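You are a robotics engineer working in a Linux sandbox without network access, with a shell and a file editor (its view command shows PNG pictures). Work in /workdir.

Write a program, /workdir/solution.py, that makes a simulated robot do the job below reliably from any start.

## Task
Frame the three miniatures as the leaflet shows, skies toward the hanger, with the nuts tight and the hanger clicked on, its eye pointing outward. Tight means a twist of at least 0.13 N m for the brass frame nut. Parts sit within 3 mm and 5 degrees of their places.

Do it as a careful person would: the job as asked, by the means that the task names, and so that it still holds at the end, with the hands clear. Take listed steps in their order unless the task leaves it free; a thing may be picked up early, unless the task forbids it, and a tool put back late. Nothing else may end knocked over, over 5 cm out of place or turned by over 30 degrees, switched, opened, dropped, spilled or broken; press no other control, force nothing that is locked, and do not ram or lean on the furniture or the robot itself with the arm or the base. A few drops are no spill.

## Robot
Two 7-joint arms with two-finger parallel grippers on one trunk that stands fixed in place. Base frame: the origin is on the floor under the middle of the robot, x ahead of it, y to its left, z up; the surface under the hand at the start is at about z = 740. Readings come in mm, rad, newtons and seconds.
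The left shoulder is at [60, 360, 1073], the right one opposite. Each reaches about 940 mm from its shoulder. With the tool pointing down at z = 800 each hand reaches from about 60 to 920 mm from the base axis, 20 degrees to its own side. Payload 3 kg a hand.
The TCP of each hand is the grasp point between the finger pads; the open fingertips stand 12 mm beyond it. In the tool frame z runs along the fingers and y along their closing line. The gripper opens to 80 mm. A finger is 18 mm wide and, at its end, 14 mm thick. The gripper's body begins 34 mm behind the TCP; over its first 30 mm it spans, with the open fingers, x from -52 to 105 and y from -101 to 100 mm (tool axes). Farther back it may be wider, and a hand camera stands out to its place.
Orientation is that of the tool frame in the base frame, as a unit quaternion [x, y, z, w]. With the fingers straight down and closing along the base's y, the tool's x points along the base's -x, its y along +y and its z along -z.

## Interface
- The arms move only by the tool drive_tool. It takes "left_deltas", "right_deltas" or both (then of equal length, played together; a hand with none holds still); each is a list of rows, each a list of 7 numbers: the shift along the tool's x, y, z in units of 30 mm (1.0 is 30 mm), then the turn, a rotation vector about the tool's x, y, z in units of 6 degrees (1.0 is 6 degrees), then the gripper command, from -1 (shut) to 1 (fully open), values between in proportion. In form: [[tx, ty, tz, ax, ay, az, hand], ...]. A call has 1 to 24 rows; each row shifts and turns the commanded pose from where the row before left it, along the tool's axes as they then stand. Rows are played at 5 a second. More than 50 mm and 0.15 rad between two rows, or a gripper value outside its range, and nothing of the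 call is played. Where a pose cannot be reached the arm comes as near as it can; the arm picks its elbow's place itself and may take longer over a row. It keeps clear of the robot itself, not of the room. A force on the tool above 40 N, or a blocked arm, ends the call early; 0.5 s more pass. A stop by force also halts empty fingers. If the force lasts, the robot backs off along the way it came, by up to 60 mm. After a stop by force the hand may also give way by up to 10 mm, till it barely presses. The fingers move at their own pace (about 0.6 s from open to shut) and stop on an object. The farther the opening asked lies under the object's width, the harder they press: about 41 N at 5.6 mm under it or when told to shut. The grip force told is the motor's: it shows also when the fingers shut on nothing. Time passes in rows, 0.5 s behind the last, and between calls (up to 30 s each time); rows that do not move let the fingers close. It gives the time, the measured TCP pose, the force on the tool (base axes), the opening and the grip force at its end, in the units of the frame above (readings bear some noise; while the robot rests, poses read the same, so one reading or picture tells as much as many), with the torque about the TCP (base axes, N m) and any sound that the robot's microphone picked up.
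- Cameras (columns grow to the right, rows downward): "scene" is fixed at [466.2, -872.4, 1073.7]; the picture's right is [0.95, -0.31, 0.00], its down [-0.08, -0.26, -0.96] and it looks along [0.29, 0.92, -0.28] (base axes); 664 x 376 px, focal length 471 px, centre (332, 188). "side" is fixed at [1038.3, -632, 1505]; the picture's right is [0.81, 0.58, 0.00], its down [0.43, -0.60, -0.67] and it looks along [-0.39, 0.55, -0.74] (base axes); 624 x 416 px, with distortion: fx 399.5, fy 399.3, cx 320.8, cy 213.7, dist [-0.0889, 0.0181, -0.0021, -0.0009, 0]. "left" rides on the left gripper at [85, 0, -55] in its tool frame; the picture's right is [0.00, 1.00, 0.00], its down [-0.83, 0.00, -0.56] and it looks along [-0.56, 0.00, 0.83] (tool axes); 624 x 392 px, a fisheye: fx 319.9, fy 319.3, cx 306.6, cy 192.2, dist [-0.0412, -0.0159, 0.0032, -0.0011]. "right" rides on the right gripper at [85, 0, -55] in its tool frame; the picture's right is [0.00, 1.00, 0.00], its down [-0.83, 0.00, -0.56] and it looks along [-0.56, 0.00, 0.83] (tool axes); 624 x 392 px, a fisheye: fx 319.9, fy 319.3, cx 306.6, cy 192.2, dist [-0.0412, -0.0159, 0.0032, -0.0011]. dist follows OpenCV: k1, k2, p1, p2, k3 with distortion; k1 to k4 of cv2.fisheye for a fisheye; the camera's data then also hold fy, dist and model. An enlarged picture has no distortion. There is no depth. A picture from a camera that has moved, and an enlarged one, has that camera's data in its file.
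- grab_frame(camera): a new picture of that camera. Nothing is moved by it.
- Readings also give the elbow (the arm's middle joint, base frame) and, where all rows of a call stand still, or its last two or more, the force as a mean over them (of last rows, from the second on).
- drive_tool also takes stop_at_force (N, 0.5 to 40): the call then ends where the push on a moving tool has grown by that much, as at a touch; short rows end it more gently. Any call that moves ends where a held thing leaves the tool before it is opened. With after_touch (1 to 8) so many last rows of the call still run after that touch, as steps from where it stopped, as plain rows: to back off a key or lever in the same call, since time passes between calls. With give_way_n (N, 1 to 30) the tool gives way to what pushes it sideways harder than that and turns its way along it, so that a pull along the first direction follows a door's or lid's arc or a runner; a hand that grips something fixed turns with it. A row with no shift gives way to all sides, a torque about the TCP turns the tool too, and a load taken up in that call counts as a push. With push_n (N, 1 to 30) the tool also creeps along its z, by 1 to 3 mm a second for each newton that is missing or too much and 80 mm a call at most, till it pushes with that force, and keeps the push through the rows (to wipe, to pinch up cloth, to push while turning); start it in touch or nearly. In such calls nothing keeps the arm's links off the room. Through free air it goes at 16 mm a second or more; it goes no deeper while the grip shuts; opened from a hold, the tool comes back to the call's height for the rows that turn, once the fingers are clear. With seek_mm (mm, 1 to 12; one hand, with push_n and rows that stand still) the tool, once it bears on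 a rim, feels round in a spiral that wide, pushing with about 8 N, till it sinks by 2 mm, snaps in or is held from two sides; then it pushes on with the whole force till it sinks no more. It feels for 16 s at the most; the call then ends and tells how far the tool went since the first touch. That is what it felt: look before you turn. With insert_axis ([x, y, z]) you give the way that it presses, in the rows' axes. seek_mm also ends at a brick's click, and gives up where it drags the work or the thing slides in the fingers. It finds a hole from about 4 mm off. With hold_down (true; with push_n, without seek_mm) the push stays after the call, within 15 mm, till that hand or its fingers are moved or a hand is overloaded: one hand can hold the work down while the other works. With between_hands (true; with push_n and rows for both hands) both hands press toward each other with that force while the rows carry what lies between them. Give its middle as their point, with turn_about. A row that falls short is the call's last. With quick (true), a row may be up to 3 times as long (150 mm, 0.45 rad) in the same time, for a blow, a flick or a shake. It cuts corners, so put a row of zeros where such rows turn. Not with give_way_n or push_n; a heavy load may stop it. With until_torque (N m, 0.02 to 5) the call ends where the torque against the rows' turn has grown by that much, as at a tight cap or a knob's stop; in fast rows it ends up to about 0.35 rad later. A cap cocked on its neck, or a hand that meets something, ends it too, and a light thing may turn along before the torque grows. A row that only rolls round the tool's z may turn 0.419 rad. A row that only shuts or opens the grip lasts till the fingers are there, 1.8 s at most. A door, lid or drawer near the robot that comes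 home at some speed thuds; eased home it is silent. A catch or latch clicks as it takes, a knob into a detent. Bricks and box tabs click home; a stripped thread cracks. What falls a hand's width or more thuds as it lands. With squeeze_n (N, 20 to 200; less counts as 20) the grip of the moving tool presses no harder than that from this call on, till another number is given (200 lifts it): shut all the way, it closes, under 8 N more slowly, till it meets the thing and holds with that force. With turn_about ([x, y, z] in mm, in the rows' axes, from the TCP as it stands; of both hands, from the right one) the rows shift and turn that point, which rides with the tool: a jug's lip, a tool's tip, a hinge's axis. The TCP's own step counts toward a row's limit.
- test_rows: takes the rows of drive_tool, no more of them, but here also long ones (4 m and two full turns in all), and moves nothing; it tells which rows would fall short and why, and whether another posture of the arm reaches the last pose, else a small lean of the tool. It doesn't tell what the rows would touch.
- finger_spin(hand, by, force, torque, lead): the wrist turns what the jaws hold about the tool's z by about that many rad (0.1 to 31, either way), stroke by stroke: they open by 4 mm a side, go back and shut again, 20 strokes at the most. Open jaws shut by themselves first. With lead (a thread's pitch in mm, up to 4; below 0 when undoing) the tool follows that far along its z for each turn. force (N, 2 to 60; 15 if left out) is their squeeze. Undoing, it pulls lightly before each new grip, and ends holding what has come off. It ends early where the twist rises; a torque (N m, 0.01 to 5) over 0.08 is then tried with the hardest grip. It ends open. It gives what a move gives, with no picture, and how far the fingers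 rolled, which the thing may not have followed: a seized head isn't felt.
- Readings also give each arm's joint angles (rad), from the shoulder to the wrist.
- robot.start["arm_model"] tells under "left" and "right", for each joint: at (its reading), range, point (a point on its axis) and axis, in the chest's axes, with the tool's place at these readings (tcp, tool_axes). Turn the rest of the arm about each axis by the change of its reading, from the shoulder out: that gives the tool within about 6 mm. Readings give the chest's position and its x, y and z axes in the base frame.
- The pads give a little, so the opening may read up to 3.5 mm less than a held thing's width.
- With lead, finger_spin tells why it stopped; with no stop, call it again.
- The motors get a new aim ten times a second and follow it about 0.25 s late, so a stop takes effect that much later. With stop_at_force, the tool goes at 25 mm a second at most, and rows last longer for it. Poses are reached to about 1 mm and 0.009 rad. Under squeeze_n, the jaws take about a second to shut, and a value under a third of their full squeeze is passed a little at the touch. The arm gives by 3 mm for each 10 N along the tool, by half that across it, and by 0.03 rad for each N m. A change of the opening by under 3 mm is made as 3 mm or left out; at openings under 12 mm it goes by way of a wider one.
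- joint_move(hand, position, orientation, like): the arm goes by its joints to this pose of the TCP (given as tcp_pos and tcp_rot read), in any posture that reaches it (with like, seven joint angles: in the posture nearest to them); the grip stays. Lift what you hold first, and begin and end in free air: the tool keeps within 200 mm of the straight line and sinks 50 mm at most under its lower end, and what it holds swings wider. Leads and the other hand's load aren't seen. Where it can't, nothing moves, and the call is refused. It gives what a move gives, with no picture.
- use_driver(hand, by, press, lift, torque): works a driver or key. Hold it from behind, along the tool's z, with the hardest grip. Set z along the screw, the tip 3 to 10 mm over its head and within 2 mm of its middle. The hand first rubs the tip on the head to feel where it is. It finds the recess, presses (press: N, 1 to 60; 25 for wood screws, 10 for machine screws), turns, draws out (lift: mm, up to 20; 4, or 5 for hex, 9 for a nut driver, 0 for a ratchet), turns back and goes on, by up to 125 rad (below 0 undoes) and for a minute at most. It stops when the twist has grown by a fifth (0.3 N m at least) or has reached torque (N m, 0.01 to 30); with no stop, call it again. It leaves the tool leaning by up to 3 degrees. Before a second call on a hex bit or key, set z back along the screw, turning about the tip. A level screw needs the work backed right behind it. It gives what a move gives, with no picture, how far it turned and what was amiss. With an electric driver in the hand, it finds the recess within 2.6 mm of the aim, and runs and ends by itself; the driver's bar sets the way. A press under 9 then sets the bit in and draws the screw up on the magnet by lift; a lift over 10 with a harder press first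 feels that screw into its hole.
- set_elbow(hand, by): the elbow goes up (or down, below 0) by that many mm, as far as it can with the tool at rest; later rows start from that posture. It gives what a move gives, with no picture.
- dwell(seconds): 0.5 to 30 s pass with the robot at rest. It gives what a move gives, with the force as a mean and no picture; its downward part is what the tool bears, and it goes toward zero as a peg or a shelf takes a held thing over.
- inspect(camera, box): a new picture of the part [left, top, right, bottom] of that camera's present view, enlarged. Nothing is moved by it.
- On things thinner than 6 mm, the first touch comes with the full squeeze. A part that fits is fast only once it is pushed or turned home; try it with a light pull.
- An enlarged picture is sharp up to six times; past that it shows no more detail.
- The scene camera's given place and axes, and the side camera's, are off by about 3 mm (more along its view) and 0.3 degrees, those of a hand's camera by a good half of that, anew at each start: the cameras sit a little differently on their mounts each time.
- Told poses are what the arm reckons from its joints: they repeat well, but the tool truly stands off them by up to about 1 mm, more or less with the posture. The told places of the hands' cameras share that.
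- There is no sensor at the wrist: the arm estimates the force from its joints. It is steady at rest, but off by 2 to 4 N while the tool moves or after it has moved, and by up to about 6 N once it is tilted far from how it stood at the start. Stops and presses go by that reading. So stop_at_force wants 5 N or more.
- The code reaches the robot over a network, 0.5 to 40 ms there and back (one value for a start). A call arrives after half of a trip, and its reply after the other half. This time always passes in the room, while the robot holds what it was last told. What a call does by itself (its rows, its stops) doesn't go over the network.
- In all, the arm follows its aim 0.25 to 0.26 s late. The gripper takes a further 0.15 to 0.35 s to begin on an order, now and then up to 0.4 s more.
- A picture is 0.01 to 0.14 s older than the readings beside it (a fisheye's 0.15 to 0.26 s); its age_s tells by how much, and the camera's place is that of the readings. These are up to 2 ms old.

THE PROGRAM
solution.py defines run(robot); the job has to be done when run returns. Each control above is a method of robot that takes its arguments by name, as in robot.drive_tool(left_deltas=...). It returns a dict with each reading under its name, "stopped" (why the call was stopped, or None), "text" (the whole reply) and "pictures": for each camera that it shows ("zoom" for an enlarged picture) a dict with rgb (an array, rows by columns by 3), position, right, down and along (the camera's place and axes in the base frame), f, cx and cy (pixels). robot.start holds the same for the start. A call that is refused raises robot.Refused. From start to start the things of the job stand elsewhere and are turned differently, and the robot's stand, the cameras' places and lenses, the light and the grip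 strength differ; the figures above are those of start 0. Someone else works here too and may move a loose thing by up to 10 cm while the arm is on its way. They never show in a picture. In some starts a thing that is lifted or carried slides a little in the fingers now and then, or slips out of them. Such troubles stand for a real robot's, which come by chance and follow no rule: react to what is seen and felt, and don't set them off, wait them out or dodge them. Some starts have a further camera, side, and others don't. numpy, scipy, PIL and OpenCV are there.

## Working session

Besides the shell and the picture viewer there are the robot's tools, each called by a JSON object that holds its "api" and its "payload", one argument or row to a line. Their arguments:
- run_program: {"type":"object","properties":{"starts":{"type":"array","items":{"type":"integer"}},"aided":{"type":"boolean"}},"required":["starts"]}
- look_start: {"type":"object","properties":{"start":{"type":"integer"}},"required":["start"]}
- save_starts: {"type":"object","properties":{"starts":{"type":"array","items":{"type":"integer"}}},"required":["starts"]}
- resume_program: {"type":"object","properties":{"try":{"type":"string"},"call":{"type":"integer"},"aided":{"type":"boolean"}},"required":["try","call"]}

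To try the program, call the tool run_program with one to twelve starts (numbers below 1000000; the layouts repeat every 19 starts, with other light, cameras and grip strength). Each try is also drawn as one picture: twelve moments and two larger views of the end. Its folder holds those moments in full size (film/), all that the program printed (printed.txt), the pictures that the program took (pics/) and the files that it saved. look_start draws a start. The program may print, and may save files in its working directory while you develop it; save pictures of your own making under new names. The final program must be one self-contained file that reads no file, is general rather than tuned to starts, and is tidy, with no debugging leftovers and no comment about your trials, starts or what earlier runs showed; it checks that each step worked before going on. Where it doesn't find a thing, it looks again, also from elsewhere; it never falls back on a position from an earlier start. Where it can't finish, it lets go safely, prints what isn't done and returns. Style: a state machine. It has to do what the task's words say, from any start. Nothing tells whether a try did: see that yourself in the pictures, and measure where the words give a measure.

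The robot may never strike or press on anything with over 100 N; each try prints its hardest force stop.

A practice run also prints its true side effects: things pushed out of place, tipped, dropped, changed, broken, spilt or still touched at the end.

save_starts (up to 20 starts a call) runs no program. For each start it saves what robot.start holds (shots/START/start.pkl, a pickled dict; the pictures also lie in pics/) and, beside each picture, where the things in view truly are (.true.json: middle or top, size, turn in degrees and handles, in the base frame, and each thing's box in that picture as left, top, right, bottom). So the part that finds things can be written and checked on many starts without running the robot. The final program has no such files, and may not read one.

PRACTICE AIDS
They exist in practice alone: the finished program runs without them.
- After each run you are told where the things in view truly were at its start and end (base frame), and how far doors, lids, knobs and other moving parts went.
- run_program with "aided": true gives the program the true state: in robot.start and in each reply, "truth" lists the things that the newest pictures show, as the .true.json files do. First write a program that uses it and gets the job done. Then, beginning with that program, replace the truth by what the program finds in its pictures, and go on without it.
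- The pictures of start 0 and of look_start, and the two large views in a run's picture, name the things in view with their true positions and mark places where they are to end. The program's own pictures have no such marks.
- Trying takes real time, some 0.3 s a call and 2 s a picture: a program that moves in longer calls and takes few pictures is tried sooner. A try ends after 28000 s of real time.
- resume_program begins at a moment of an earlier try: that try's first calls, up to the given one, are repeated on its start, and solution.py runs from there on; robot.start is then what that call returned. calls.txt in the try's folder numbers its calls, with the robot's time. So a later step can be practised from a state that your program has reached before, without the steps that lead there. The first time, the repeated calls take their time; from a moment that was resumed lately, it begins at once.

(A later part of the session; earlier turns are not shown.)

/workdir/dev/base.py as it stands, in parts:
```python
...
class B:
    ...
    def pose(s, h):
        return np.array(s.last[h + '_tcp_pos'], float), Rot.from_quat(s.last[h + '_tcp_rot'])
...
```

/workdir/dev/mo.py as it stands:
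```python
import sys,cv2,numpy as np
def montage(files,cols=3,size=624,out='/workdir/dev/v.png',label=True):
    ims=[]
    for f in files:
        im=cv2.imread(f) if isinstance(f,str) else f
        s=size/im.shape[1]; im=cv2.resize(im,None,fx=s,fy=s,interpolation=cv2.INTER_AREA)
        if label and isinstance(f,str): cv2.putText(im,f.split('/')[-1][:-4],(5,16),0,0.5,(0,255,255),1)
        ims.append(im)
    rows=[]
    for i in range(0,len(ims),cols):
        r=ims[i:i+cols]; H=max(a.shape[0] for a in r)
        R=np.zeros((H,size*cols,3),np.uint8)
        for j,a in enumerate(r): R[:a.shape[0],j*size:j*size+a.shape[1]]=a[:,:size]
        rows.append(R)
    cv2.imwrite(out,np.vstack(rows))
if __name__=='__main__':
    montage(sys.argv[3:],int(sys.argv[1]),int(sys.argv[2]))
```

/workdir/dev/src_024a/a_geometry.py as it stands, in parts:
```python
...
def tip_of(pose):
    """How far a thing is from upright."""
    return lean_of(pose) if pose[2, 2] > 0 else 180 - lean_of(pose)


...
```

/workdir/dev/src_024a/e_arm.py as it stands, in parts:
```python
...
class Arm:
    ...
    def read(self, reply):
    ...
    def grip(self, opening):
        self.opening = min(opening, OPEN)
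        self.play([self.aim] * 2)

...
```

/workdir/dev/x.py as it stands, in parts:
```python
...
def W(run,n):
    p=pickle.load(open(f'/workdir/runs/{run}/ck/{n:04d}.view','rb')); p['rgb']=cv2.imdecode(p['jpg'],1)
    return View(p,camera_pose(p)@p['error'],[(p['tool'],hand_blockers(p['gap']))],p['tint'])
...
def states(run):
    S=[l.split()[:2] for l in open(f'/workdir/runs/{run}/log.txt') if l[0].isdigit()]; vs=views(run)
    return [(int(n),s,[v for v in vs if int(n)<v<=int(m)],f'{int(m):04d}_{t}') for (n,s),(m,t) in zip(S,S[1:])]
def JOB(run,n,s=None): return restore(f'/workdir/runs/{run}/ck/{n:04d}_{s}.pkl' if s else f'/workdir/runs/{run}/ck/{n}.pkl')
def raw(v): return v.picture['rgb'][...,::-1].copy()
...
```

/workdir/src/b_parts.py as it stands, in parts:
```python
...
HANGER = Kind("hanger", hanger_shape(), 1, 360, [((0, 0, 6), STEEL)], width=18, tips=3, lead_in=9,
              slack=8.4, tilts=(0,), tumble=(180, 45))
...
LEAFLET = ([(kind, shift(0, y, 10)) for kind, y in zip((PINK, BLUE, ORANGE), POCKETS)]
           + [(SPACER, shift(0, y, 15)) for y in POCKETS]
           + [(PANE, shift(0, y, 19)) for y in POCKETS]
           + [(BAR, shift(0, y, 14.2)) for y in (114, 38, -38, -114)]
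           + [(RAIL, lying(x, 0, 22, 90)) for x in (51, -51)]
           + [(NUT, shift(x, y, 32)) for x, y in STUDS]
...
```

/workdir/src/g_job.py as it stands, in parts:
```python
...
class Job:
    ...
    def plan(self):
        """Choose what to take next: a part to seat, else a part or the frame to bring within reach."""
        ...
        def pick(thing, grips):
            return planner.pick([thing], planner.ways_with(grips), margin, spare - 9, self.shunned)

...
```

{"api": "run_program", "payload": {
  "starts": [1,3,5,9,10,13,16,18],
  "aided": true
}}

```text
start 1: the program ran to its end; ended at 507 s after 86 calls; force stops 0; side effects: none; picture: runs/024_start1/film.png
truly, at the start (base frame, mm): frame back middle [617.0, 174.0, 763.0], turned 107.0 degrees; pink dawn miniature middle [515.0, 460.0, 754.0], turned -90.0 degrees; cream spacer middle [400.0, 560.0, 754.0], turned -91.0 degrees; clear pane middle [628.0, 540.0, 753.0], turned -92.0 degrees; blue noon miniature middle [516.0, 384.0, 754.0], turned -95.0 degrees; cream spacer middle [403.0, 460.0, 754.0], turned -90.0 degrees; clear pane middle [627.0, 460.0, 753.0], turned -90.0 degrees; orange dusk miniature middle [515.0, 549.0, 754.0], turned -93.0 degrees; cream spacer middle [406.0, 370.0, 754.0], turned -90.0 degrees; clear pane middle [628.0, 374.0, 753.0], turned -94.0 degrees; short frame bar middle [534.0, -52.0, 748.0], turned -97.0 degrees; short frame bar middle [576.0, -131.0, 748.0], turned 108.0 degrees; short frame bar middle [595.0, -211.0, 748.0], turned 83.0 degrees; short frame bar middle [407.0, -328.0, 748.0], turned -98.0 degrees; long frame rail middle [367.0, 65.0, 745.0], turned -79.0 degrees; long frame rail middle [451.0, 140.0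, 745.0], turned -90.0 degrees
truly, at the end (base frame, mm): frame back middle [617.0, 174.0, 763.0], turned 107.0 degrees; pink dawn miniature middle [515.0, 460.0, 754.0], turned -90.0 degrees; cream spacer middle [400.0, 560.0, 754.0], turned -91.0 degrees; clear pane middle [628.0, 540.0, 753.0], turned -92.0 degrees; blue noon miniature middle [516.0, 384.0, 754.0], turned -95.0 degrees; cream spacer middle [403.0, 460.0, 754.0], turned -90.0 degrees; clear pane middle [627.0, 460.0, 753.0], turned -90.0 degrees; orange dusk miniature middle [515.0, 549.0, 754.0], turned -93.0 degrees; cream spacer middle [406.0, 370.0, 754.0], turned -90.0 degrees; clear pane middle [628.0, 374.0, 753.0], turned -94.0 degrees; short frame bar middle [534.0, -52.0, 748.0], turned -97.0 degrees; short frame bar middle [576.0, -131.0, 748.0], turned 108.0 degrees; short frame bar middle [595.0, -211.0, 748.0], turned 83.0 degrees; short frame bar middle [407.0, -328.0, 748.0], turned -98.0 degrees; long frame rail middle [367.0, 65.0, 745.0], turned -79.0 degrees; long frame rail middle [451.0, 140.0, 745.0], turned -90.0 degrees
Setback: the hanger was let fall.
Setback: the hanger was let fall.
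CRASH RuntimeError('time cap')

start 3: the program ran to its end; ended at 349 s after 118 calls; force stops 0; side effects: none; picture: runs/024_start3/film.png
truly, at the start (base frame, mm): frame back middle [740.0, 150.0, 763.0], turned -90.0 degrees; pink dawn miniature middle [665.0, 460.0, 754.0], turned -90.0 degrees; cream spacer middle [551.0, 556.0, 754.0], turned -93.0 degrees; clear pane middle [777.0, 548.0, 753.0], turned -90.0 degrees; blue noon miniature middle [667.0, 368.0, 754.0], turned -92.0 degrees; cream spacer middle [555.0, 451.0, 754.0], turned -94.0 degrees; clear pane middle [777.0, 462.0, 753.0], turned -86.0 degrees; orange dusk miniature middle [665.0, 548.0, 754.0], turned -90.0 degrees; cream spacer middle [553.0, 372.0, 754.0], turned -90.0 degrees; clear pane middle [779.0, 366.0, 753.0], turned -93.0 degrees; short frame bar middle [621.0, -95.0, 748.0], turned 22.0 degrees; short frame bar middle [718.0, -173.0, 748.0], turned -154.0 degrees; short frame bar middle [636.0, -309.0, 748.0], turned 12.0 degrees; short frame bar middle [850.0, -159.0, 748.0], turned -67.0 degrees; long frame rail middle [537.0, 136.0, 745.0], turned -89.0 degrees; long frame rail middle [590.0, 145.0, 745.0], turned -90.0 degrees
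truly, at the end (base frame, mm): frame back middle [740.0, 150.0, 763.0], turned -90.0 degrees; pink dawn miniature middle [665.0, 460.0, 754.0], turned -90.0 degrees; cream spacer middle [551.0, 556.0, 754.0], turned -93.0 degrees; clear pane middle [777.0, 548.0, 753.0], turned -90.0 degrees; blue noon miniature middle [667.0, 368.0, 754.0], turned -92.0 degrees; cream spacer middle [555.0, 451.0, 754.0], turned -94.0 degrees; clear pane middle [777.0, 462.0, 753.0], turned -86.0 degrees; orange dusk miniature middle [665.0, 548.0, 754.0], turned -90.0 degrees; cream spacer middle [553.0, 372.0, 754.0], turned -90.0 degrees; clear pane middle [779.0, 366.0, 753.0], turned -93.0 degrees; short frame bar middle [621.0, -95.0, 748.0], turned 22.0 degrees; short frame bar middle [718.0, -173.0, 748.0], turned -154.0 degrees; short frame bar middle [636.0, -309.0, 748.0], turned 12.0 degrees; short frame bar middle [850.0, -159.0, 748.0], turned -67.0 degrees; long frame rail middle [537.0, 136.0, 745.0], turned -89.0 degrees; long frame rail middle [590.0, 145.0, 745.0], turned -90.0 degrees
Setback: the hanger was let fall.
The miniatures are framed, the nuts are tight and the hanger is on.

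start 5: the program ran to its end; ended at 600 s after 118 calls; force stops 0; side effects: none; picture: runs/024_start5/film.png
truly, at the start (base frame, mm): frame back middle [690.0, 100.0, 763.0], turned -90.0 degrees; pink dawn miniature middle [615.0, 410.0, 754.0], turned -90.0 degrees; cream spacer middle [504.0, 484.0, 754.0], turned -93.0 degrees; clear pane middle [727.0, 490.0, 753.0], turned -90.0 degrees; blue noon miniature middle [615.0, 322.0, 754.0], turned -90.0 degrees; cream spacer middle [503.0, 410.0, 754.0], turned -90.0 degrees; clear pane middle [727.0, 410.0, 753.0], turned -90.0 degrees; orange dusk miniature middle [615.0, 498.0, 754.0], turned -90.0 degrees; cream spacer middle [498.0, 331.0, 754.0], turned -91.0 degrees; clear pane middle [726.0, 322.0, 753.0], turned -90.0 degrees; short frame bar middle [704.0, -116.0, 748.0], turned -74.0 degrees; short frame bar middle [799.0, -239.0, 748.0], turned -97.0 degrees; short frame bar middle [580.0, -206.0, 748.0], turned 3.0 degrees; short frame bar middle [608.0, -350.0, 748.0], turned 75.0 degrees; long frame rail middle [487.0, 82.0, 745.0], turned -87.0 degrees; long frame rail middle [540.0, 95.0, 745.0], turned -90.0 degrees
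truly, at the end (base frame, mm): frame back middle [690.0, 100.0, 763.0], turned -90.0 degrees; pink dawn miniature middle [615.0, 410.0, 754.0], turned -90.0 degrees; cream spacer middle [504.0, 484.0, 754.0], turned -93.0 degrees; clear pane middle [727.0, 490.0, 753.0], turned -90.0 degrees; blue noon miniature middle [615.0, 322.0, 754.0], turned -90.0 degrees; cream spacer middle [503.0, 410.0, 754.0], turned -90.0 degrees; clear pane middle [727.0, 410.0, 753.0], turned -90.0 degrees; orange dusk miniature middle [615.0, 498.0, 754.0], turned -90.0 degrees; cream spacer middle [498.0, 331.0, 754.0], turned -91.0 degrees; clear pane middle [726.0, 322.0, 753.0], turned -90.0 degrees; short frame bar middle [704.0, -116.0, 748.0], turned -74.0 degrees; short frame bar middle [799.0, -239.0, 748.0], turned -97.0 degrees; short frame bar middle [580.0, -206.0, 748.0], turned 3.0 degrees; short frame bar middle [608.0, -350.0, 749.0], turned 76.0 degrees; long frame rail middle [487.0, 82.0, 745.0], turned -87.0 degrees; long frame rail middle [540.0, 95.0, 745.0], turned -90.0 degrees
Setback: the hanger was let fall.
Setback: the hanger was let fall.
Setback: the fingers did not close on the hanger.
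Setback: the hanger was let fall.
CRASH RuntimeError('time cap')

start 9: the program ran to its end; ended at 488 s after 73 calls; force stops 0; side effects: none; picture: runs/024_start9/film.png
truly, at the start (base frame, mm): frame back middle [789.0, 80.0, 763.0], turned -96.0 degrees; pink dawn miniature middle [661.0, 355.0, 754.0], turned -90.0 degrees; cream spacer middle [553.0, 448.0, 754.0], turned -90.0 degrees; clear pane middle [776.0, 463.0, 753.0], turned -90.0 degrees; blue noon miniature middle [664.0, 279.0, 754.0], turned -86.0 degrees; cream spacer middle [557.0, 360.0, 754.0], turned -88.0 degrees; clear pane middle [775.0, 374.0, 753.0], turned -89.0 degrees; orange dusk miniature middle [668.0, 457.0, 754.0], turned -89.0 degrees; cream spacer middle [553.0, 272.0, 754.0], turned -90.0 degrees; clear pane middle [777.0, 272.0, 753.0], turned -90.0 degrees; short frame bar middle [837.0, -127.0, 748.0], turned 111.0 degrees; short frame bar middle [718.0, -170.0, 748.0], turned 6.0 degrees; short frame bar middle [702.0, -318.0, 748.0], turned -84.0 degrees; short frame bar middle [706.0, -446.0, 748.0], turned -60.0 degrees; long frame rail middle [511.0, 37.0, 745.0], turned -87.0 degrees; long frame rail middle [580.0, 71.0, 745.0], turned -84.0 degrees
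truly, at the end (base frame, mm): frame back middle [730.0, 80.0, 763.0], turned -96.0 degrees; pink dawn miniature middle [661.0, 355.0, 754.0], turned -90.0 degrees; cream spacer middle [553.0, 448.0, 754.0], turned -90.0 degrees; clear pane middle [776.0, 463.0, 753.0], turned -90.0 degrees; blue noon miniature middle [664.0, 279.0, 754.0], turned -86.0 degrees; cream spacer middle [557.0, 360.0, 754.0], turned -88.0 degrees; clear pane middle [775.0, 374.0, 753.0], turned -89.0 degrees; orange dusk miniature middle [668.0, 457.0, 754.0], turned -89.0 degrees; cream spacer middle [553.0, 272.0, 754.0], turned -90.0 degrees; clear pane middle [777.0, 272.0, 753.0], turned -90.0 degrees; short frame bar middle [837.0, -127.0, 748.0], turned 111.0 degrees; short frame bar middle [718.0, -170.0, 748.0], turned 6.0 degrees; short frame bar middle [702.0, -318.0, 748.0], turned -84.0 degrees; short frame bar middle [706.0, -446.0, 748.0], turned -60.0 degrees; long frame rail middle [511.0, 37.0, 745.0], turned -87.0 degrees; long frame rail middle [562.0, -131.0, 745.0], turned -87.0 degrees
Setback: the hanger was let fall.
CRASH RuntimeError('time cap')

start 10: the program ran to its end; ended at 499 s after 87 calls; force stops 0; side effects: none; picture: runs/024_start10/film.png
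truly, at the start (base frame, mm): frame back middle [754.0, 68.0, 763.0], turned 102.0 degrees; pink dawn miniature middle [661.0, 357.0, 754.0], turned -88.0 degrees; cream spacer middle [557.0, 437.0, 754.0], turned -88.0 degrees; clear pane middle [776.0, 436.0, 753.0], turned -93.0 degrees; blue noon miniature middle [665.0, 275.0, 754.0], turned -84.0 degrees; cream spacer middle [553.0, 360.0, 754.0], turned -90.0 degrees; clear pane middle [777.0, 349.0, 753.0], turned -96.0 degrees; orange dusk miniature middle [665.0, 437.0, 754.0], turned -97.0 degrees; cream spacer middle [553.0, 272.0, 754.0], turned -90.0 degrees; clear pane middle [777.0, 272.0, 753.0], turned -90.0 degrees; short frame bar middle [787.0, -167.0, 748.0], turned 73.0 degrees; short frame bar middle [738.0, -234.0, 748.0], turned -87.0 degrees; short frame bar middle [759.0, -282.0, 748.0], turned -90.0 degrees; short frame bar middle [762.0, -395.0, 748.0], turned -147.0 degrees; long frame rail middle [528.0, 55.0, 745.0], turned -90.0 degrees; long frame rail middle [593.0, 54.0, 745.0], turned -91.0 degrees
truly, at the end (base frame, mm): frame back middle [754.0, 68.0, 763.0], turned 102.0 degrees; pink dawn miniature middle [661.0, 357.0, 754.0], turned -88.0 degrees; cream spacer middle [557.0, 437.0, 754.0], turned -88.0 degrees; clear pane middle [776.0, 436.0, 753.0], turned -93.0 degrees; blue noon miniature middle [665.0, 275.0, 754.0], turned -84.0 degrees; cream spacer middle [553.0, 360.0, 754.0], turned -90.0 degrees; clear pane middle [777.0, 349.0, 753.0], turned -96.0 degrees; orange dusk miniature middle [665.0, 437.0, 754.0], turned -97.0 degrees; cream spacer middle [553.0, 272.0, 754.0], turned -90.0 degrees; clear pane middle [777.0, 272.0, 753.0], turned -90.0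 degrees; short frame bar middle [787.0, -167.0, 748.0], turned 73.0 degrees; short frame bar middle [738.0, -234.0, 748.0], turned -87.0 degrees; short frame bar middle [759.0, -282.0, 748.0], turned -90.0 degrees; short frame bar middle [762.0, -395.0, 748.0], turned -147.0 degrees; long frame rail middle [528.0, 55.0, 745.0], turned -90.0 degrees; long frame rail middle [593.0, 54.0, 745.0], turned -91.0 degrees
Setback: the hanger was let fall.
CRASH RuntimeError('time cap')

start 13: the program ran to its end; ended at 460 s after 68 calls; force stops 0; side effects: none; picture: runs/024_start13/film.png
truly, at the start (base frame, mm): frame back middle [640.0, 200.0, 763.0], turned -90.0 degrees; pink dawn miniature middle [565.0, 510.0, 754.0], turned -90.0 degrees; cream spacer middle [453.0, 598.0, 754.0], turned -90.0 degrees; clear pane middle [677.0, 598.0, 753.0], turned -90.0 degrees; blue noon miniature middle [565.0, 422.0, 754.0], turned -90.0 degrees; cream spacer middle [455.0, 511.0, 754.0], turned -89.0 degrees; clear pane middle [677.0, 517.0, 753.0], turned -87.0 degrees; orange dusk miniature middle [565.0, 598.0, 754.0], turned -90.0 degrees; cream spacer middle [453.0, 422.0, 754.0], turned -90.0 degrees; clear pane middle [681.0, 443.0, 753.0], turned -91.0 degrees; short frame bar middle [479.0, -14.0, 748.0], turned 70.0 degrees; short frame bar middle [603.0, -77.0, 748.0], turned -90.0 degrees; short frame bar middle [619.0, -161.0, 748.0], turned -85.0 degrees; short frame bar middle [775.0, 38.0, 748.0], turned -12.0 degrees; long frame rail middle [413.0, 190.0, 745.0], turned -86.0 degrees; long frame rail middle [491.0, 220.0, 745.0], turned -93.0 degrees
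truly, at the end (base frame, mm): frame back middle [640.0, 200.0, 763.0], turned -90.0 degrees; pink dawn miniature middle [565.0, 510.0, 754.0], turned -90.0 degrees; cream spacer middle [453.0, 598.0, 754.0], turned -90.0 degrees; clear pane middle [677.0, 598.0, 753.0], turned -90.0 degrees; blue noon miniature middle [565.0, 422.0, 754.0], turned -90.0 degrees; cream spacer middle [455.0, 511.0, 754.0], turned -89.0 degrees; clear pane middle [677.0, 517.0, 753.0], turned -87.0 degrees; orange dusk miniature middle [565.0, 598.0, 754.0], turned -90.0 degrees; cream spacer middle [453.0, 422.0, 754.0], turned -90.0 degrees; clear pane middle [681.0, 443.0, 753.0], turned -91.0 degrees; short frame bar middle [479.0, -14.0, 748.0], turned 70.0 degrees; short frame bar middle [603.0, -77.0, 748.0], turned -90.0 degrees; short frame bar middle [619.0, -161.0, 748.0], turned -85.0 degrees; short frame bar middle [775.0, 38.0, 748.0], turned -12.0 degrees; long frame rail middle [413.0, 190.0, 745.0], turned -86.0 degrees; long frame rail middle [491.0, 220.0, 745.0], turned -93.0 degrees
Setback: the hanger was let fall.
Setback: the fingers did not close on the hanger.
CRASH RuntimeError('time cap')

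start 16: the program ran to its end; ended at 529 s after 76 calls; force stops 0; side effects: none; picture: runs/024_start16/film.png
truly, at the start (base frame, mm): frame back middle [608.0, 91.0, 763.0], turned -84.0 degrees; pink dawn miniature middle [515.0, 410.0, 754.0], turned -90.0 degrees; cream spacer middle [401.0, 504.0, 754.0], turned -86.0 degrees; clear pane middle [630.0, 494.0, 753.0], turned -89.0 degrees; blue noon miniature middle [516.0, 312.0, 754.0], turned -94.0 degrees; cream spacer middle [402.0, 424.0, 754.0], turned -96.0 degrees; clear pane middle [632.0, 411.0, 753.0], turned -90.0 degrees; orange dusk miniature middle [515.0, 498.0, 754.0], turned -90.0 degrees; cream spacer middle [403.0, 322.0, 754.0], turned -90.0 degrees; clear pane middle [627.0, 321.0, 753.0], turned -91.0 degrees; short frame bar middle [623.0, -177.0, 748.0], turned -140.0 degrees; short frame bar middle [363.0, -214.0, 748.0], turned -13.0 degrees; short frame bar middle [437.0, -288.0, 748.0], turned 171.0 degrees; short frame bar middle [702.0, -279.0, 748.0], turned 102.0 degrees; long frame rail middle [391.0, 119.0, 745.0], turned -92.0 degrees; long frame rail middle [448.0, 96.0, 745.0], turned -90.0 degrees
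truly, at the end (base frame, mm): frame back middle [608.0, 91.0, 763.0], turned -84.0 degrees; pink dawn miniature middle [515.0, 410.0, 754.0], turned -90.0 degrees; cream spacer middle [401.0, 504.0, 754.0], turned -86.0 degrees; clear pane middle [630.0, 494.0, 753.0], turned -89.0 degrees; blue noon miniature middle [516.0, 312.0, 754.0], turned -94.0 degrees; cream spacer middle [402.0, 424.0, 754.0], turned -96.0 degrees; clear pane middle [632.0, 411.0, 753.0], turned -90.0 degrees; orange dusk miniature middle [515.0, 498.0, 754.0], turned -90.0 degrees; cream spacer middle [403.0, 322.0, 754.0], turned -90.0 degrees; clear pane middle [627.0, 321.0, 753.0], turned -91.0 degrees; short frame bar middle [623.0, -177.0, 748.0], turned -140.0 degrees; short frame bar middle [363.0, -214.0, 748.0], turned -13.0 degrees; short frame bar middle [437.0, -288.0, 748.0], turned 171.0 degrees; short frame bar middle [702.0, -279.0, 748.0], turned 102.0 degrees; long frame rail middle [391.0, 119.0, 745.0], turned -92.0 degrees; long frame rail middle [448.0, 99.0, 745.0], turned -90.0 degrees
Setback: the hanger was let fall.
Setback: the fingers landed on something beside the hanger.
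CRASH RuntimeError('time cap')

start 18: the program ran to its end; ended at 497 s after 146 calls; force stops 0; side effects: none; picture: runs/024_start18/film.png
truly, at the start (base frame, mm): frame back middle [740.0, 50.0, 763.0], turned -90.0 degrees; pink dawn miniature middle [665.0, 352.0, 754.0], turned -83.0 degrees; cream spacer middle [553.0, 448.0, 754.0], turned -90.0 degrees; clear pane middle [777.0, 448.0, 753.0], turned -90.0 degrees; blue noon miniature middle [665.0, 272.0, 754.0], turned -90.0 degrees; cream spacer middle [551.0, 374.0, 754.0], turned -88.0 degrees; clear pane middle [777.0, 360.0, 753.0], turned -90.0 degrees; orange dusk miniature middle [665.0, 448.0, 754.0], turned -90.0 degrees; cream spacer middle [556.0, 273.0, 754.0], turned -86.0 degrees; clear pane middle [777.0, 272.0, 753.0], turned -90.0 degrees; short frame bar middle [594.0, -359.0, 748.0], turned 118.0 degrees; short frame bar middle [806.0, -160.0, 748.0], turned 87.0 degrees; short frame bar middle [770.0, -461.0, 748.0], turned 176.0 degrees; short frame bar middle [853.0, -321.0, 748.0], turned -10.0 degrees; long frame rail middle [537.0, -153.0, 745.0], turned -88.0 degrees; long frame rail middle [593.0, 64.0, 745.0], turned -89.0 degrees
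truly, at the end (base frame, mm): frame back middle [701.0, 51.0, 763.0], turned -88.0 degrees; pink dawn miniature middle [665.0, 352.0, 754.0], turned -83.0 degrees; cream spacer middle [553.0, 448.0, 754.0], turned -90.0 degrees; clear pane middle [777.0, 448.0, 753.0], turned -90.0 degrees; blue noon miniature middle [665.0, 272.0, 754.0], turned -90.0 degrees; cream spacer middle [551.0, 374.0, 754.0], turned -88.0 degrees; clear pane middle [777.0, 360.0, 753.0], turned -90.0 degrees; orange dusk miniature middle [665.0, 448.0, 754.0], turned -90.0 degrees; cream spacer middle [556.0, 273.0, 754.0], turned -86.0 degrees; clear pane middle [777.0, 272.0, 753.0], turned -90.0 degrees; short frame bar middle [594.0, -359.0, 748.0], turned 118.0 degrees; short frame bar middle [806.0, -160.0, 748.0], turned 87.0 degrees; short frame bar middle [770.0, -461.0, 748.0], turned 176.0 degrees; short frame bar middle [853.0, -321.0, 748.0], turned -10.0 degrees; long frame rail middle [537.0, -153.0, 745.0], turned -88.0 degrees; long frame rail middle [582.0, -7.0, 745.0], turned -88.0 degrees
Setback: the fingers landed on something beside the rail.
Setback: the hanger was let fall.
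Setback: the hanger was let fall.
The miniatures are framed, the nuts are tight and the hanger is on.
```

```bash
cd /workdir; for s in 1 3 5 9 10 13 16 18; do echo "== $s"; sed -n '/INJECT/,$p' runs/024_start$s/log.txt | grep -v "settle\|frame\|File\|Trace\|\^\|~\|unwind\|recover\|take_up\|carry\|^    [a-z]" | sed 's/ \[19\]//; s/examine hanger/ex/' | cut -c1-110 | head -42 | tr '\n' '|' | sed 's/   */ /g' | cut -c1-2400; echo; done
```

```text
== 1
 INJECT drop 620.0 -380.0 150.57| SETBACK the hanger was let fall|35 seek t=89 real=182| ex 0.89 [-1.33 7.58 11.01] [ 618.76 -379.01 740.21] 0.25|38 plan t=93 real=293| pick right hanger [ 618.7 -379.01 755.62] 71.84 0.0 483.81 0.8 None|38 look t=93 real=293| ex 0.8 [0.73 0.52 0.19] [ 618.97 -379.87 740.4 ] 0.21|40 grasp t=130 real=412| grasp 30 [ 0.73 -0.67 -0.14] | INJECT drop 620.0 -380.0 150.57| SETBACK the hanger was let fall|48 seek t=177 real=449| ex 0.61 [-0.79 -0.14 1.13] [ 639.59 -401.66 754.12] 179.12| ex 0.68 [ 2.56 -2.7 -1.68] [ 639.06 -402.28 755.6 ] 177.19| ex 0.3 [18.77 -7.33 4.17] [ 638.28 -410.41 766.23] 98.16|53 plan t=180 real=799| pick right hanger [ 635.4 -411.55 758.61] 143.49 33.0 607.83 0.8 None|53 look t=180 real=800| ex 0.74 [-1.36 -1.56 1.97] [ 641.07 -402.2 753.58] 179.83|55 grasp t=274 real=895| grasp 48.8 [-0.01 0.53 0.7 ] |63 set_down t=311 real=912| set_down [ 465.82 -193.88 754.37] 48.0 1.33|68 plan t=322 real=920| pick right hanger [ 472.33 -199.23 773.74] 53.39 0.0 366.43 -2.5 [ -0. -25.]|68 look t=322 real=1046| ex 0.68 [ 0.01 2.75 -0.62] [ 472.97 -187.58 749.33] 90.89|70 plan t=357 real=1125| pick right hanger [ 471.49 -198.57 773.76] 42.59 0.0 365.9 -2.5 [ 12.5 -21.65]|70 look t=357 real=1175| ex 0.75 [-0.2 -0.32 -0.39] [ 472.83 -187.15 749.63] 90.59|72 shove t=389 real=1251|77 seek t=425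 real=1263| ex 0.77 [ 0.14 -0.78 1.39] [ 488.35 -201.53 753.89] 179.58| ex 0.79 [ 0.1 -1.17 4.18] [ 488.27 -201.41 754.22] 179.44|81 plan t=429 real=1450| pick right hanger [ 481.34 -208.28 757.57] 119.41 33.0 412.32 0.8 None|81 look t=429 real=1456| ex 0.75 [ 0.63 -2.85 0.8 ] [ 489.12 -204.21 753.45] 179.64|86 grasp t=507 real=1528|RuntimeError: time cap|

== 3
 INJECT drop 540.0 -140.0 76.01| SETBACK the hanger was let fall|34 seek t=90 real=166| ex 0.79 [-1.8 -5. 6.04] [ 568.69 -130.47 754.1 ] 179.31|38 plan t=98 real=350| pick left hanger [ 563.9 -139.72 756.62] 178.3 48.0 565.07 0.8 None|38 look t=98 real=352| ex 0.81 [ 0.45 -0.57 0.01] [ 569.24 -130.94 754.09] 176.01|42 grasp t=152 real=455| grasp 48.8 [0.79 0.25 0. ] |48 set_down t=187 real=476| set_down [559.58 -85.44 754.9 ] 33.0 0.5|53 plan t=197 real=487| pick left hanger [548.69 -85.67 756.64] 178.24 48.0 517.56 0.8 None|53 look t=197 real=488| ex 0.68 [-0.32 -4.21 -1.43] [560.59 -76.31 747.43] 88.63|55 plan t=201 real=577| pick left hanger [550.44 -85.04 754.49] 176.35 48.0 517.29 0.8 None|55 look t=201 real=578| ex 0.64 [-0.26 1.2 -0.54] [561.18 -75.99 748.58] 90.59|57 grasp t=228 real=673| grasp 40.3 [ 0.04 -0.12 2.03] |67 set_down t=267 real=693| set_down [564.46 -71.79 753.1 ] 33.0 2.0|72 plan t=277 real=703| pick left hanger [557.71 -61.51 755.4 ] -89.52 0.0 574.66 0.8 None|72 look t=277 real=703| ex 0.87 [-0.29 2.12 -0.02] [559.82 -61.2 739.98] 0.26|74 grasp t=282 real=713| grasp 22 [-0.1 0.06 0.12] |80 align t=293 real=722| held 0.55 [ 1.37 0.29 -0.93] [-0.09 0.55 -0.04]| held 0.75 [-0.83 -0.04 0.29] [ 0.02 -0.59 0.04]| post 0.7 [-0.23 0.46 -0.06]|84 insert t=299 real=736| insert hanger [ 1.07 -0.05 0.56] -0.24 0.33 stopped in row 1|92 release t=315 real=753|94 check t=318 real=755| check hanger 0.89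 [0.68 0.05 1.02] [-0.21 0.2 0.24] 0.33|97 straighten t=320 real=762|97 press t=320 real=762| press [ 1.68 -0.52 1.1 ] [-6.5 1.2 24.6] heard: snap|

== 5
 INJECT drop 520.0 -450.0 105.36| SETBACK the hanger was let fall|35 seek t=85 real=160| ex 0.93 [-0.44 3.43 -3.73] [ 525.82 -453.91 740.13] 0.24|38 plan t=89 real=208| pick right hanger [ 525.8 -453.91 755.49] 47.42 0.0 402.62 0.8 None|38 look t=89 real=208| ex 0.9 [-0.31 -1.16 0.07] [ 525.16 -452.89 740.16] 0.2|42 grasp t=110 real=302| grasp 30 [-0.02 0.15 -0.1 ] | INJECT drop 520.0 -450.0 105.36| SETBACK the hanger was let fall|52 seek t=156 real=329| ex 0.9 [-0.7 -5.16 -5.36] [ 508.64 -398.93 740.31] 0.06|57 plan t=166 real=472| pick right hanger [ 508.67 -398.86 755.58] -6.13 0.0 378.78 0.8 None|57 look t=166 real=472| ex 0.91 [-0.53 0.72 -0.11] [ 509.12 -399.64 740.07] 0.23|59 grasp t=210 real=571| grasp 30 [ 0.15 0.01 -0.42] | grasp 30 [ 0.05 -0.29 -3.02] | SETBACK the fingers did not close on the hanger|69 seek t=251 real=590| ex 0.9 [ 0.24 -0.61 0.77] [ 496.51 -465.56 740.3 ] 0.29|72 plan t=254 real=736| pick right hanger [ 496.5 -465.43 755.83] -11.4 0.0 377.48 0.8 None|72 look t=254 real=736| ex 0.94 [-0.4 -1.37 -0.15] [ 497.16 -464.16 740.28] 0.24|74 grasp t=297 real=753| grasp 30 [-0.1 0.13 -0.42] | INJECT drop 520.0 -450.0 105.36| SETBACK the hanger was let fall|82 seek t=314 real=767| ex 0.77 [ 0.31 -1.24 1.76] [ 563.99 -509.97 754.36] 179.37| ex 0.78 [-3.45 0.18 6.78] [ 564.08 -510.02 754.18] 179.33|88 plan t=323 real=980| pick right hanger [ 560.6 -519.12 757.52] -6.16 33.0 388.75 0.8 None|88 look t=323 real=984| ex 0.82 [ 0.17 -0.31 0.04] [ 564.37 -510.22 754.14] 179.42|90 grasp t=390 real=1074| grasp 48.8 [-0.17 0.27 -0.54] |96 set_down t=424 real=1087|

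== 9
 INJECT drop 570.0 -150.0 61.81| SETBACK the hanger was let fall|44 seek t=102 real=177| ex 0.48 [ 0.55 -0.12 0.01] [ 662.16 -123.23 764.3 ] 76.75|48 seek t=110 real=313| ex 0.45 [-3.76 1.73 -2.78] [ 469.84 -171.29 764.64] 72.29| ex 0.45 [ 0.04 -2.41 -0.11] [ 465.89 -176.32 762.21] 72.36| ex 0.5 [-13.34 -3.97 3.09] [ 456.38 -187.44 762.19] 77.96|53 seek t=148 real=684| ex 0.31 [ 2.46 -0.36 -0.5 ] [ 647.74 -106. 781.98] 104.05| ex 0.49 [-2.19 2.45 0.13] [628.64 -58.07 743.51] 52.5|57 seek t=244 real=893| ex 0.42 [ 0.35 0.66 -0.28] [ 814.01 -118.68 754.34] 83.78| ex 0.49 [ 0.11 -0.35 3.11] [ 802.63 -109.75 765.58] 96.68| ex 0.45 [-24.02 -19.72 15.69] [ 820.49 -102.21 760.45] 135.03|62 seek t=310 real=1186|64 seek t=399 real=1224|66 seek t=414 real=1260|68 seek t=425 real=1296| ex 0.39 [ -4.67 -21.12 4.89] [ 350.56 -239.36 758.51] 74.62| ex 0.49 [ 1.94 7.36 13.15] [ 356.07 -239.93 756.82] 71.14| ex 0.49 [-1.38 1.41 -0.17] [ 384.88 -277.79 763.07] 77.01|73 seek t=437 real=1504|RuntimeError: time cap|

== 10
 INJECT drop 570.0 -450.0 107.44| SETBACK the hanger was let fall|35 seek t=81 real=142| ex 0.76 [-0.46 -1.32 2.39] [ 541.11 -493.8 753.24] 179.51| ex 0.78 [ 3.26 -6.19 12.52] [ 540.9 -493.65 753.88] 179.48|39 plan t=85 real=357| pick right hanger [ 536.35 -503.08 756.43] -51.9 48.0 577.16 0.8 None|39 look t=85 real=358| ex 0.86 [ 0.13 -0.73 0.22] [ 541.25 -494.31 753.67] 175.76|41 grasp t=155 real=458| grasp 48.8 [-0.31 0.34 -0.09] |47 set_down t=191 real=475| set_down [ 563.4 -122.25 755.1 ] 33.0 1.1|52 plan t=202 real=490| pick right hanger [ 566.7 -128.36 773.4 ] 38.72 0.0 478.37 -2.5 [ 21.65 -12.5 ]|52 look t=202 real=524| ex 0.81 [-2.74 6.46 -3. ] [ 570.21 -113.13 745.8 ] 91.69|54 plan t=218 real=627| pick left hanger [ 566.83 -123.69 770.3 ] -63.02 0.0 619.96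 -2.5 [ 21.65 -12.5 ]|54 look t=218 real=716| ex 0.74 [ 1.34 -3.65 0.53] [ 569.97 -114.16 749.58] 90.25|58 shove t=257 real=806|63 seek t=294 real=824| ex 0.73 [0.28 0.18 4.33] [ 589.47 -125.65 753.75] 179.68| ex 0.73 [ 4.09 1.97 -13.25] [ 589.51 -125.39 753.22] 179.63| ex 0.72 [ 9.5 10.33 -18.84] [ 589.54 -125.38 753.07] 179.6|69 plan t=302 real=1116| pick right hanger [ 580.62 -129.63 757.16] 128.8 32.0 484.19 0.8 None|69 look t=302 real=1117| ex 0.66 [-0.03 -0.32 0.4 ] [ 589.69 -125.88 753.34] 179.69|71 grasp t=391 real=1184| grasp 48.8 [ 0.43 -0.51 -0.87] |78 set_down t=427 real=1194| set_down [ 509.75 -125.2 755.8 ] 33.0 0.5|83 plan t=437 real=1200| pick right hanger [ 506. -119.74 774.34] 39.54 0.0 428.69 -2.5 [25. 0.]|83 look t=437 real=1355| ex 0.77 [ -2.41 -10. -1.96] [ 522.36 -121.16 745.41] 91.76|85 plan t=472 real=1425| pick right hanger [ 511.53 -119.95 757.34] 126.55 32.0 439.95 0.8 None|85 look t=472 real=1426| ex 0.78 [4. 1.56 0.03] [ 520.3 -122.58 748.89] 90.44|

== 13
 INJECT drop 470.0 -380.0 104.57| SETBACK the hanger was let fall|33 seek t=86 real=165| ex 0.73 [ 2.52 -4.19 -1.14] [ 413.61 -392.05 749.93] 90.55| ex 0.7 [12.93 -8.92 -0.79] [ 413.55 -392.03 750.17] 90.34| ex 0.72 [12.27 -0.27 -0.9 ] [ 413.58 -392.06 749.96] 90.59|40 plan t=96 real=479| pick right hanger [ 421.08 -380.92 756.62] 11.67 48.0 466.27 0.8 None|40 look t=96 real=483| ex 0.76 [-0.23 -2.93 1.51] [ 415.06 -391.79 746.97] 86.35|42 plan t=182 real=572| pick right hanger [ 420.55 -381.2 752.88] 11.03 32.0 405.55 0.8 None|42 look t=182 real=576| ex 0.75 [-0.35 1.28 -0.61] [ 414.42 -392.08 748.26] 91.16|44 plan t=209 real=676| pick right hanger [ 421.88 -380.94 754.8 ] 11.73 48.0 467.45 0.8 None|44 look t=209 real=681| ex 0.76 [-0.24 -1.64 0.57] [ 414.98 -392.13 746.59] 87.31|46 plan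 t=236 real=765| pick right hanger [ 422.54 -383.1 759.13] 14.32 48.0 465.35 0.8 None|46 look t=236 real=769| ex 0.74 [-0.07 -0.09 -0.03] [ 414.95 -392.12 746.47] 87.74|48 grasp t=263 real=850| grasp 40.3 [-0.25 0.19 -0.33] | grasp 40.3 [ 0.15 0.09 -1.23] stopped in row 2 (ri| SETBACK the fingers did not close on the hanger|57 seek t=298 real=863| ex 0.5 [-11.35 -14.95 -2.45] [ 397.74 -395.94 746.26] 68.78| ex 0.72 [ -3.77 -17.69 2.73] [ 396.28 -396.14 749.41] 90.65| ex 0.76 [-14.76 7.66 12.69] [ 396.38 -395.94 748.9 ] 90.62|62 plan t=302 real=1128| pick right hanger [ 387.47 -389.27 772.3 ] 4.75 0.0 258.59 -2.5 [25. 0.]|62 look t=302 real=1197| ex 0.66 [-1.53 -2.55 -0.56] [ 397.68 -396.63 746.26] 88.2|64 plan t=393 real=1261| pick right hanger [ 389.47 -390.19 775.67] 82.03 0.0 259.33 -2.5 [25. 0.]|64 look t=393 real=1305| ex 0.79 [2.7 2.2 0.75] [ 396.12 -395.87 749.38] 90.5|66 plan t=426 real=1379| pick right hanger [ 387.22 -389.2 772.79] 3.01 0.0 258.17 -2.5 [25. 0.]|66 look t=426 real=1454| ex 0.64 [ 0.04 -1.23 -0.9 ] [ 395.93 -396.77 748.16] 89.91|

== 16
 INJECT drop 480.0 -100.0 38.92| SETBACK the hanger was let fall|32 seek t=83 real=154| ex 0.78 [2.64 3.51 5.99] [450.22 -60.56 754.61] 179.4|36 plan t=91 real=276| pick left hanger [443.11 -52.89 757.14] -162.8 48.0 463.31 -2.5 None|36 look t=91 real=280| ex 0.78 [-0.11 0.71 0.02] [450.92 -60.46 754.6 ] 177.02|40 grasp t=142 real=414| grasp 40.3 [-0.32 -0.63 7.29] stopped in row 10 (l| SETBACK the fingers landed on something beside the hanger|44 seek t=178 real=431| ex 0.73 [ 0.68 0.89 -1.96] [450.19 -59.77 753.27] 179.68| ex 0.46 [-0.84 5.09 4.17] [451.96 -58.72 757.07] 46.17| ex 0.54 [0.49 6.56 0.3 ] [450.1 -60.09 749.99] 0.09|51 plan t=190 real=801| pick left hanger [447.37 -50.79 765.81] -72.66 0.0 486.81 -2.5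 [ 21.65 -12.5 ]|51 look t=190 real=801| ex 0.68 [ 0.04 -0.05 -0.77] [450.13 -59.75 754.04] 179.26|53 shove t=289 real=896|58 seek t=327 real=914| ex 0.74 [-0.14 0.97 0.95] [470.43 -73.12 753.62] 179.5| ex 0.75 [ 2.5 -9.05 -2.72] [470.38 -73.1 753.81] 179.53| ex 0.75 [ 0.97 -5.86 3.84] [470.37 -73.1 753.77] 179.55|63 plan t=331 real=1218| pick left hanger [467.76 -64.1 766.28] -73.48 0.0 509.93 0.8 [ 12.5 -21.65]|63 look t=331 real=1218| ex 0.69 [ 0.75 0.4 -0.13] [470.55 -72.27 753.94] 179.17|66 shove t=433 real=1294|71 seek t=469 real=1305| ex 0.67 [-1.33 0.93 1.86] [481.86 -93.14 754.26] 179.74| ex 0.67 [1.04 0.01 0.96] [482.01 -93.3 753.84] 179.9| ex 0.68 [-9.04 -6.13 6.17] [482.08 -93.46 753.41] 179.77|76 plan t=472 real=1540|RuntimeError: time cap|

== 18
 INJECT drop 630.0 -450.0 83.91| SETBACK the hanger was let fall|70 seek t=164 real=259| ex 0.87 [-0.16 -1.47 -0.69] [ 626.25 -507.63 739.95] 0.26|73 plan t=168 real=428| pick right hanger [ 626.24 -507.64 755.26] 35.11 0.0 509.38 0.8 None|73 look t=168 real=428| ex 0.92 [ 0.28 -0.02 0.24] [ 626. -507.78 740.1 ] 0.31|75 grasp t=210 real=524| grasp 30 [-0.22 -0.15 -0.56] | INJECT drop 630.0 -450.0 83.91| SETBACK the hanger was let fall|84 seek t=251 real=554| ex 0.54 [-4.95 1.62 -2.59] [ 698.32 -418.93 748.85] 90.86| ex 0.74 [28.04 7.72 2.83] [ 698.01 -418.75 749.51] 90.46| ex 0.75 [28.2 -6.64 3.5 ] [ 698.09 -418.8 749.4 ] 90.51|89 plan t=257 real=895| pick right hanger [ 709.44 -422.56 757.15] -69.95 32.0 633.29 0.8 None|89 look t=257 real=896| ex 0.76 [-0.03 -0.74 0.51] [ 698.3 -419.26 748.66] 90.58|91 grasp t=351 real=976| grasp 48.8 [ 0.21 0.1 -0.3 ] |96 set_down t=385 real=990| set_down [ 589.28 -178.53 753.58] 33.0 1.52|101 plan t=396 real=999| pick left hanger [ 585.64 -188.56 755.4 ] -124.21 0.0 680.7 0.8 None|101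 look t=396 real=1000| ex 0.89 [0.57 0.22 0.52] [ 585.78 -187.96 740.52] 0.1|106 grasp t=410 real=1076| grasp 30 [ 0.32 0.53 -0.64] |111 align t=446 real=1089| held 0.8 [-0.8 -0.09 -0.59] [0.03 0.98 0.09]| held 0.88 [0.64 0.66 0.55] [ 0.03 -0.86 0. ]| post 0.82 [-0.37 0.18 -0.05]|115 insert t=452 real=1101| insert hanger [ 0.17 -0.37 7.45] -0.03 0.12 stopped in row 9|120 release t=462 real=1108|122 check t=465 real=1109| check hanger 0.9 [-0.06 0.1 1.3 ] [ 0.05 0.48 -0.35] 0.08|125 straighten t=467 real=1115|125 press t=467 real=1115| press [ 0.66 -0.09 1.31] [-3. 0.3 23.7] heard: snap|
```

```bash
cd /workdir && cat > /tmp/h5.py <<'EOF'
exec(open('dev/x.py').read())
cases=[('024_start1',68),('024_start1',70),('024_start10',52),('024_start10',54),('024_start10',83),('024_start13',62),('024_start16',63),('023_start13',121)]
for r,n in cases[int(sys.argv[1])::2]:
    j=JOB(r,n,'plan'); j.scene.loose=[t for t in j.scene.loose if t.kind is HANGER]; j.scene.seated=LEAFLET[:-1]
    t=j.scene.loose[0]; t0=time.time()
    print(r,n,t.pose[:3,3],round(tip_of(t.pose)),'shunned',len(j.shunned),'picks',j.picks)
    try: j.plan(); print('    cost',round(j.pick.grip.cost),round(time.time()-t0))
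    except Setback as e: print(e)
EOF
(OMP_NUM_THREADS=1 python3 -W ignore /tmp/h5.py 0 > /tmp/o0 2>&1 & OMP_NUM_THREADS=1 python3 -W ignore /tmp/h5.py 1 >/tmp/o1 2>&1; wait); cat /tmp/o0 /tmp/o1; cat > /tmp/h6.py <<'EOF'
exec(open('dev/x.py').read())
r='024_start9'; ims=[raw(W(r,vs[0])) for n,s,vs,nx in states(r) if s=='seek'][:3]
r='024_start13'; ims+=[raw(W(r,vs[0])) for n,s,vs,nx in states(r) if s=='look' and n in (40,42,46)]
montage(ims,3,520)
EOF
OMP_NUM_THREADS=1 python3 -W ignore /tmp/h6.py
```

```text
024_start1 68 [ 473.77 -188.21  751.96] 98 shunned 0 picks 3
pick right hanger [ 472.33 -199.23  773.74] 53.39 0.0 366.43 -2.5 [ 21.65 -12.5 ]
    cost 0 31
024_start10 52 [ 570.48 -117.91  751.74] 99 shunned 0 picks 2
pick right hanger [ 566.7  -128.36  773.4 ] 38.72 0.0 478.37 -2.5 [ -0. -25.]
    cost 0 10
024_start10 83 [ 516.72 -118.07  753.66] 115 shunned 1 picks 5
pick right hanger [ 506.   -119.74  774.34] 39.54 0.0 428.69 -2.5 [25.  0.]
    cost 0 95
024_start16 63 [470.38 -73.1  753.81] 180 shunned 2 picks 3
pick left hanger [467.76 -64.1  766.28] -73.48 0.0 509.93 0.8 [-21.65 -12.5 ]
    cost 0 0
024_start1 70 [ 472.97 -187.58  749.33] 91 shunned 0 picks 4
pick right hanger [ 471.49 -198.57  773.76] 42.59 0.0 365.9 -2.5 [ 21.65 -12.5 ]
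    cost 0 15
024_start10 54 [ 570.21 -113.13  745.8 ] 92 shunned 0 picks 3
pick left hanger [ 566.83 -123.69  770.3 ] -63.02 0.0 619.96 -2.5 [-12.5  -21.65]
    cost 0 19
024_start13 62 [ 396.38 -395.94  748.9 ] 91 shunned 1 picks 5
pick right hanger [ 387.47 -389.27  772.3 ] 4.75 0.0 258.59 -2.5 [25.  0.]
    cost 0 26
023_start13 121 [474.2  -90.21 753.65] 115 shunned 6 picks 8
pick left hanger [482.35 -83.07 774.33] -78.82 0.0 532.23 -2.5 [ 21.65 -12.5 ]
    cost 0 10
```

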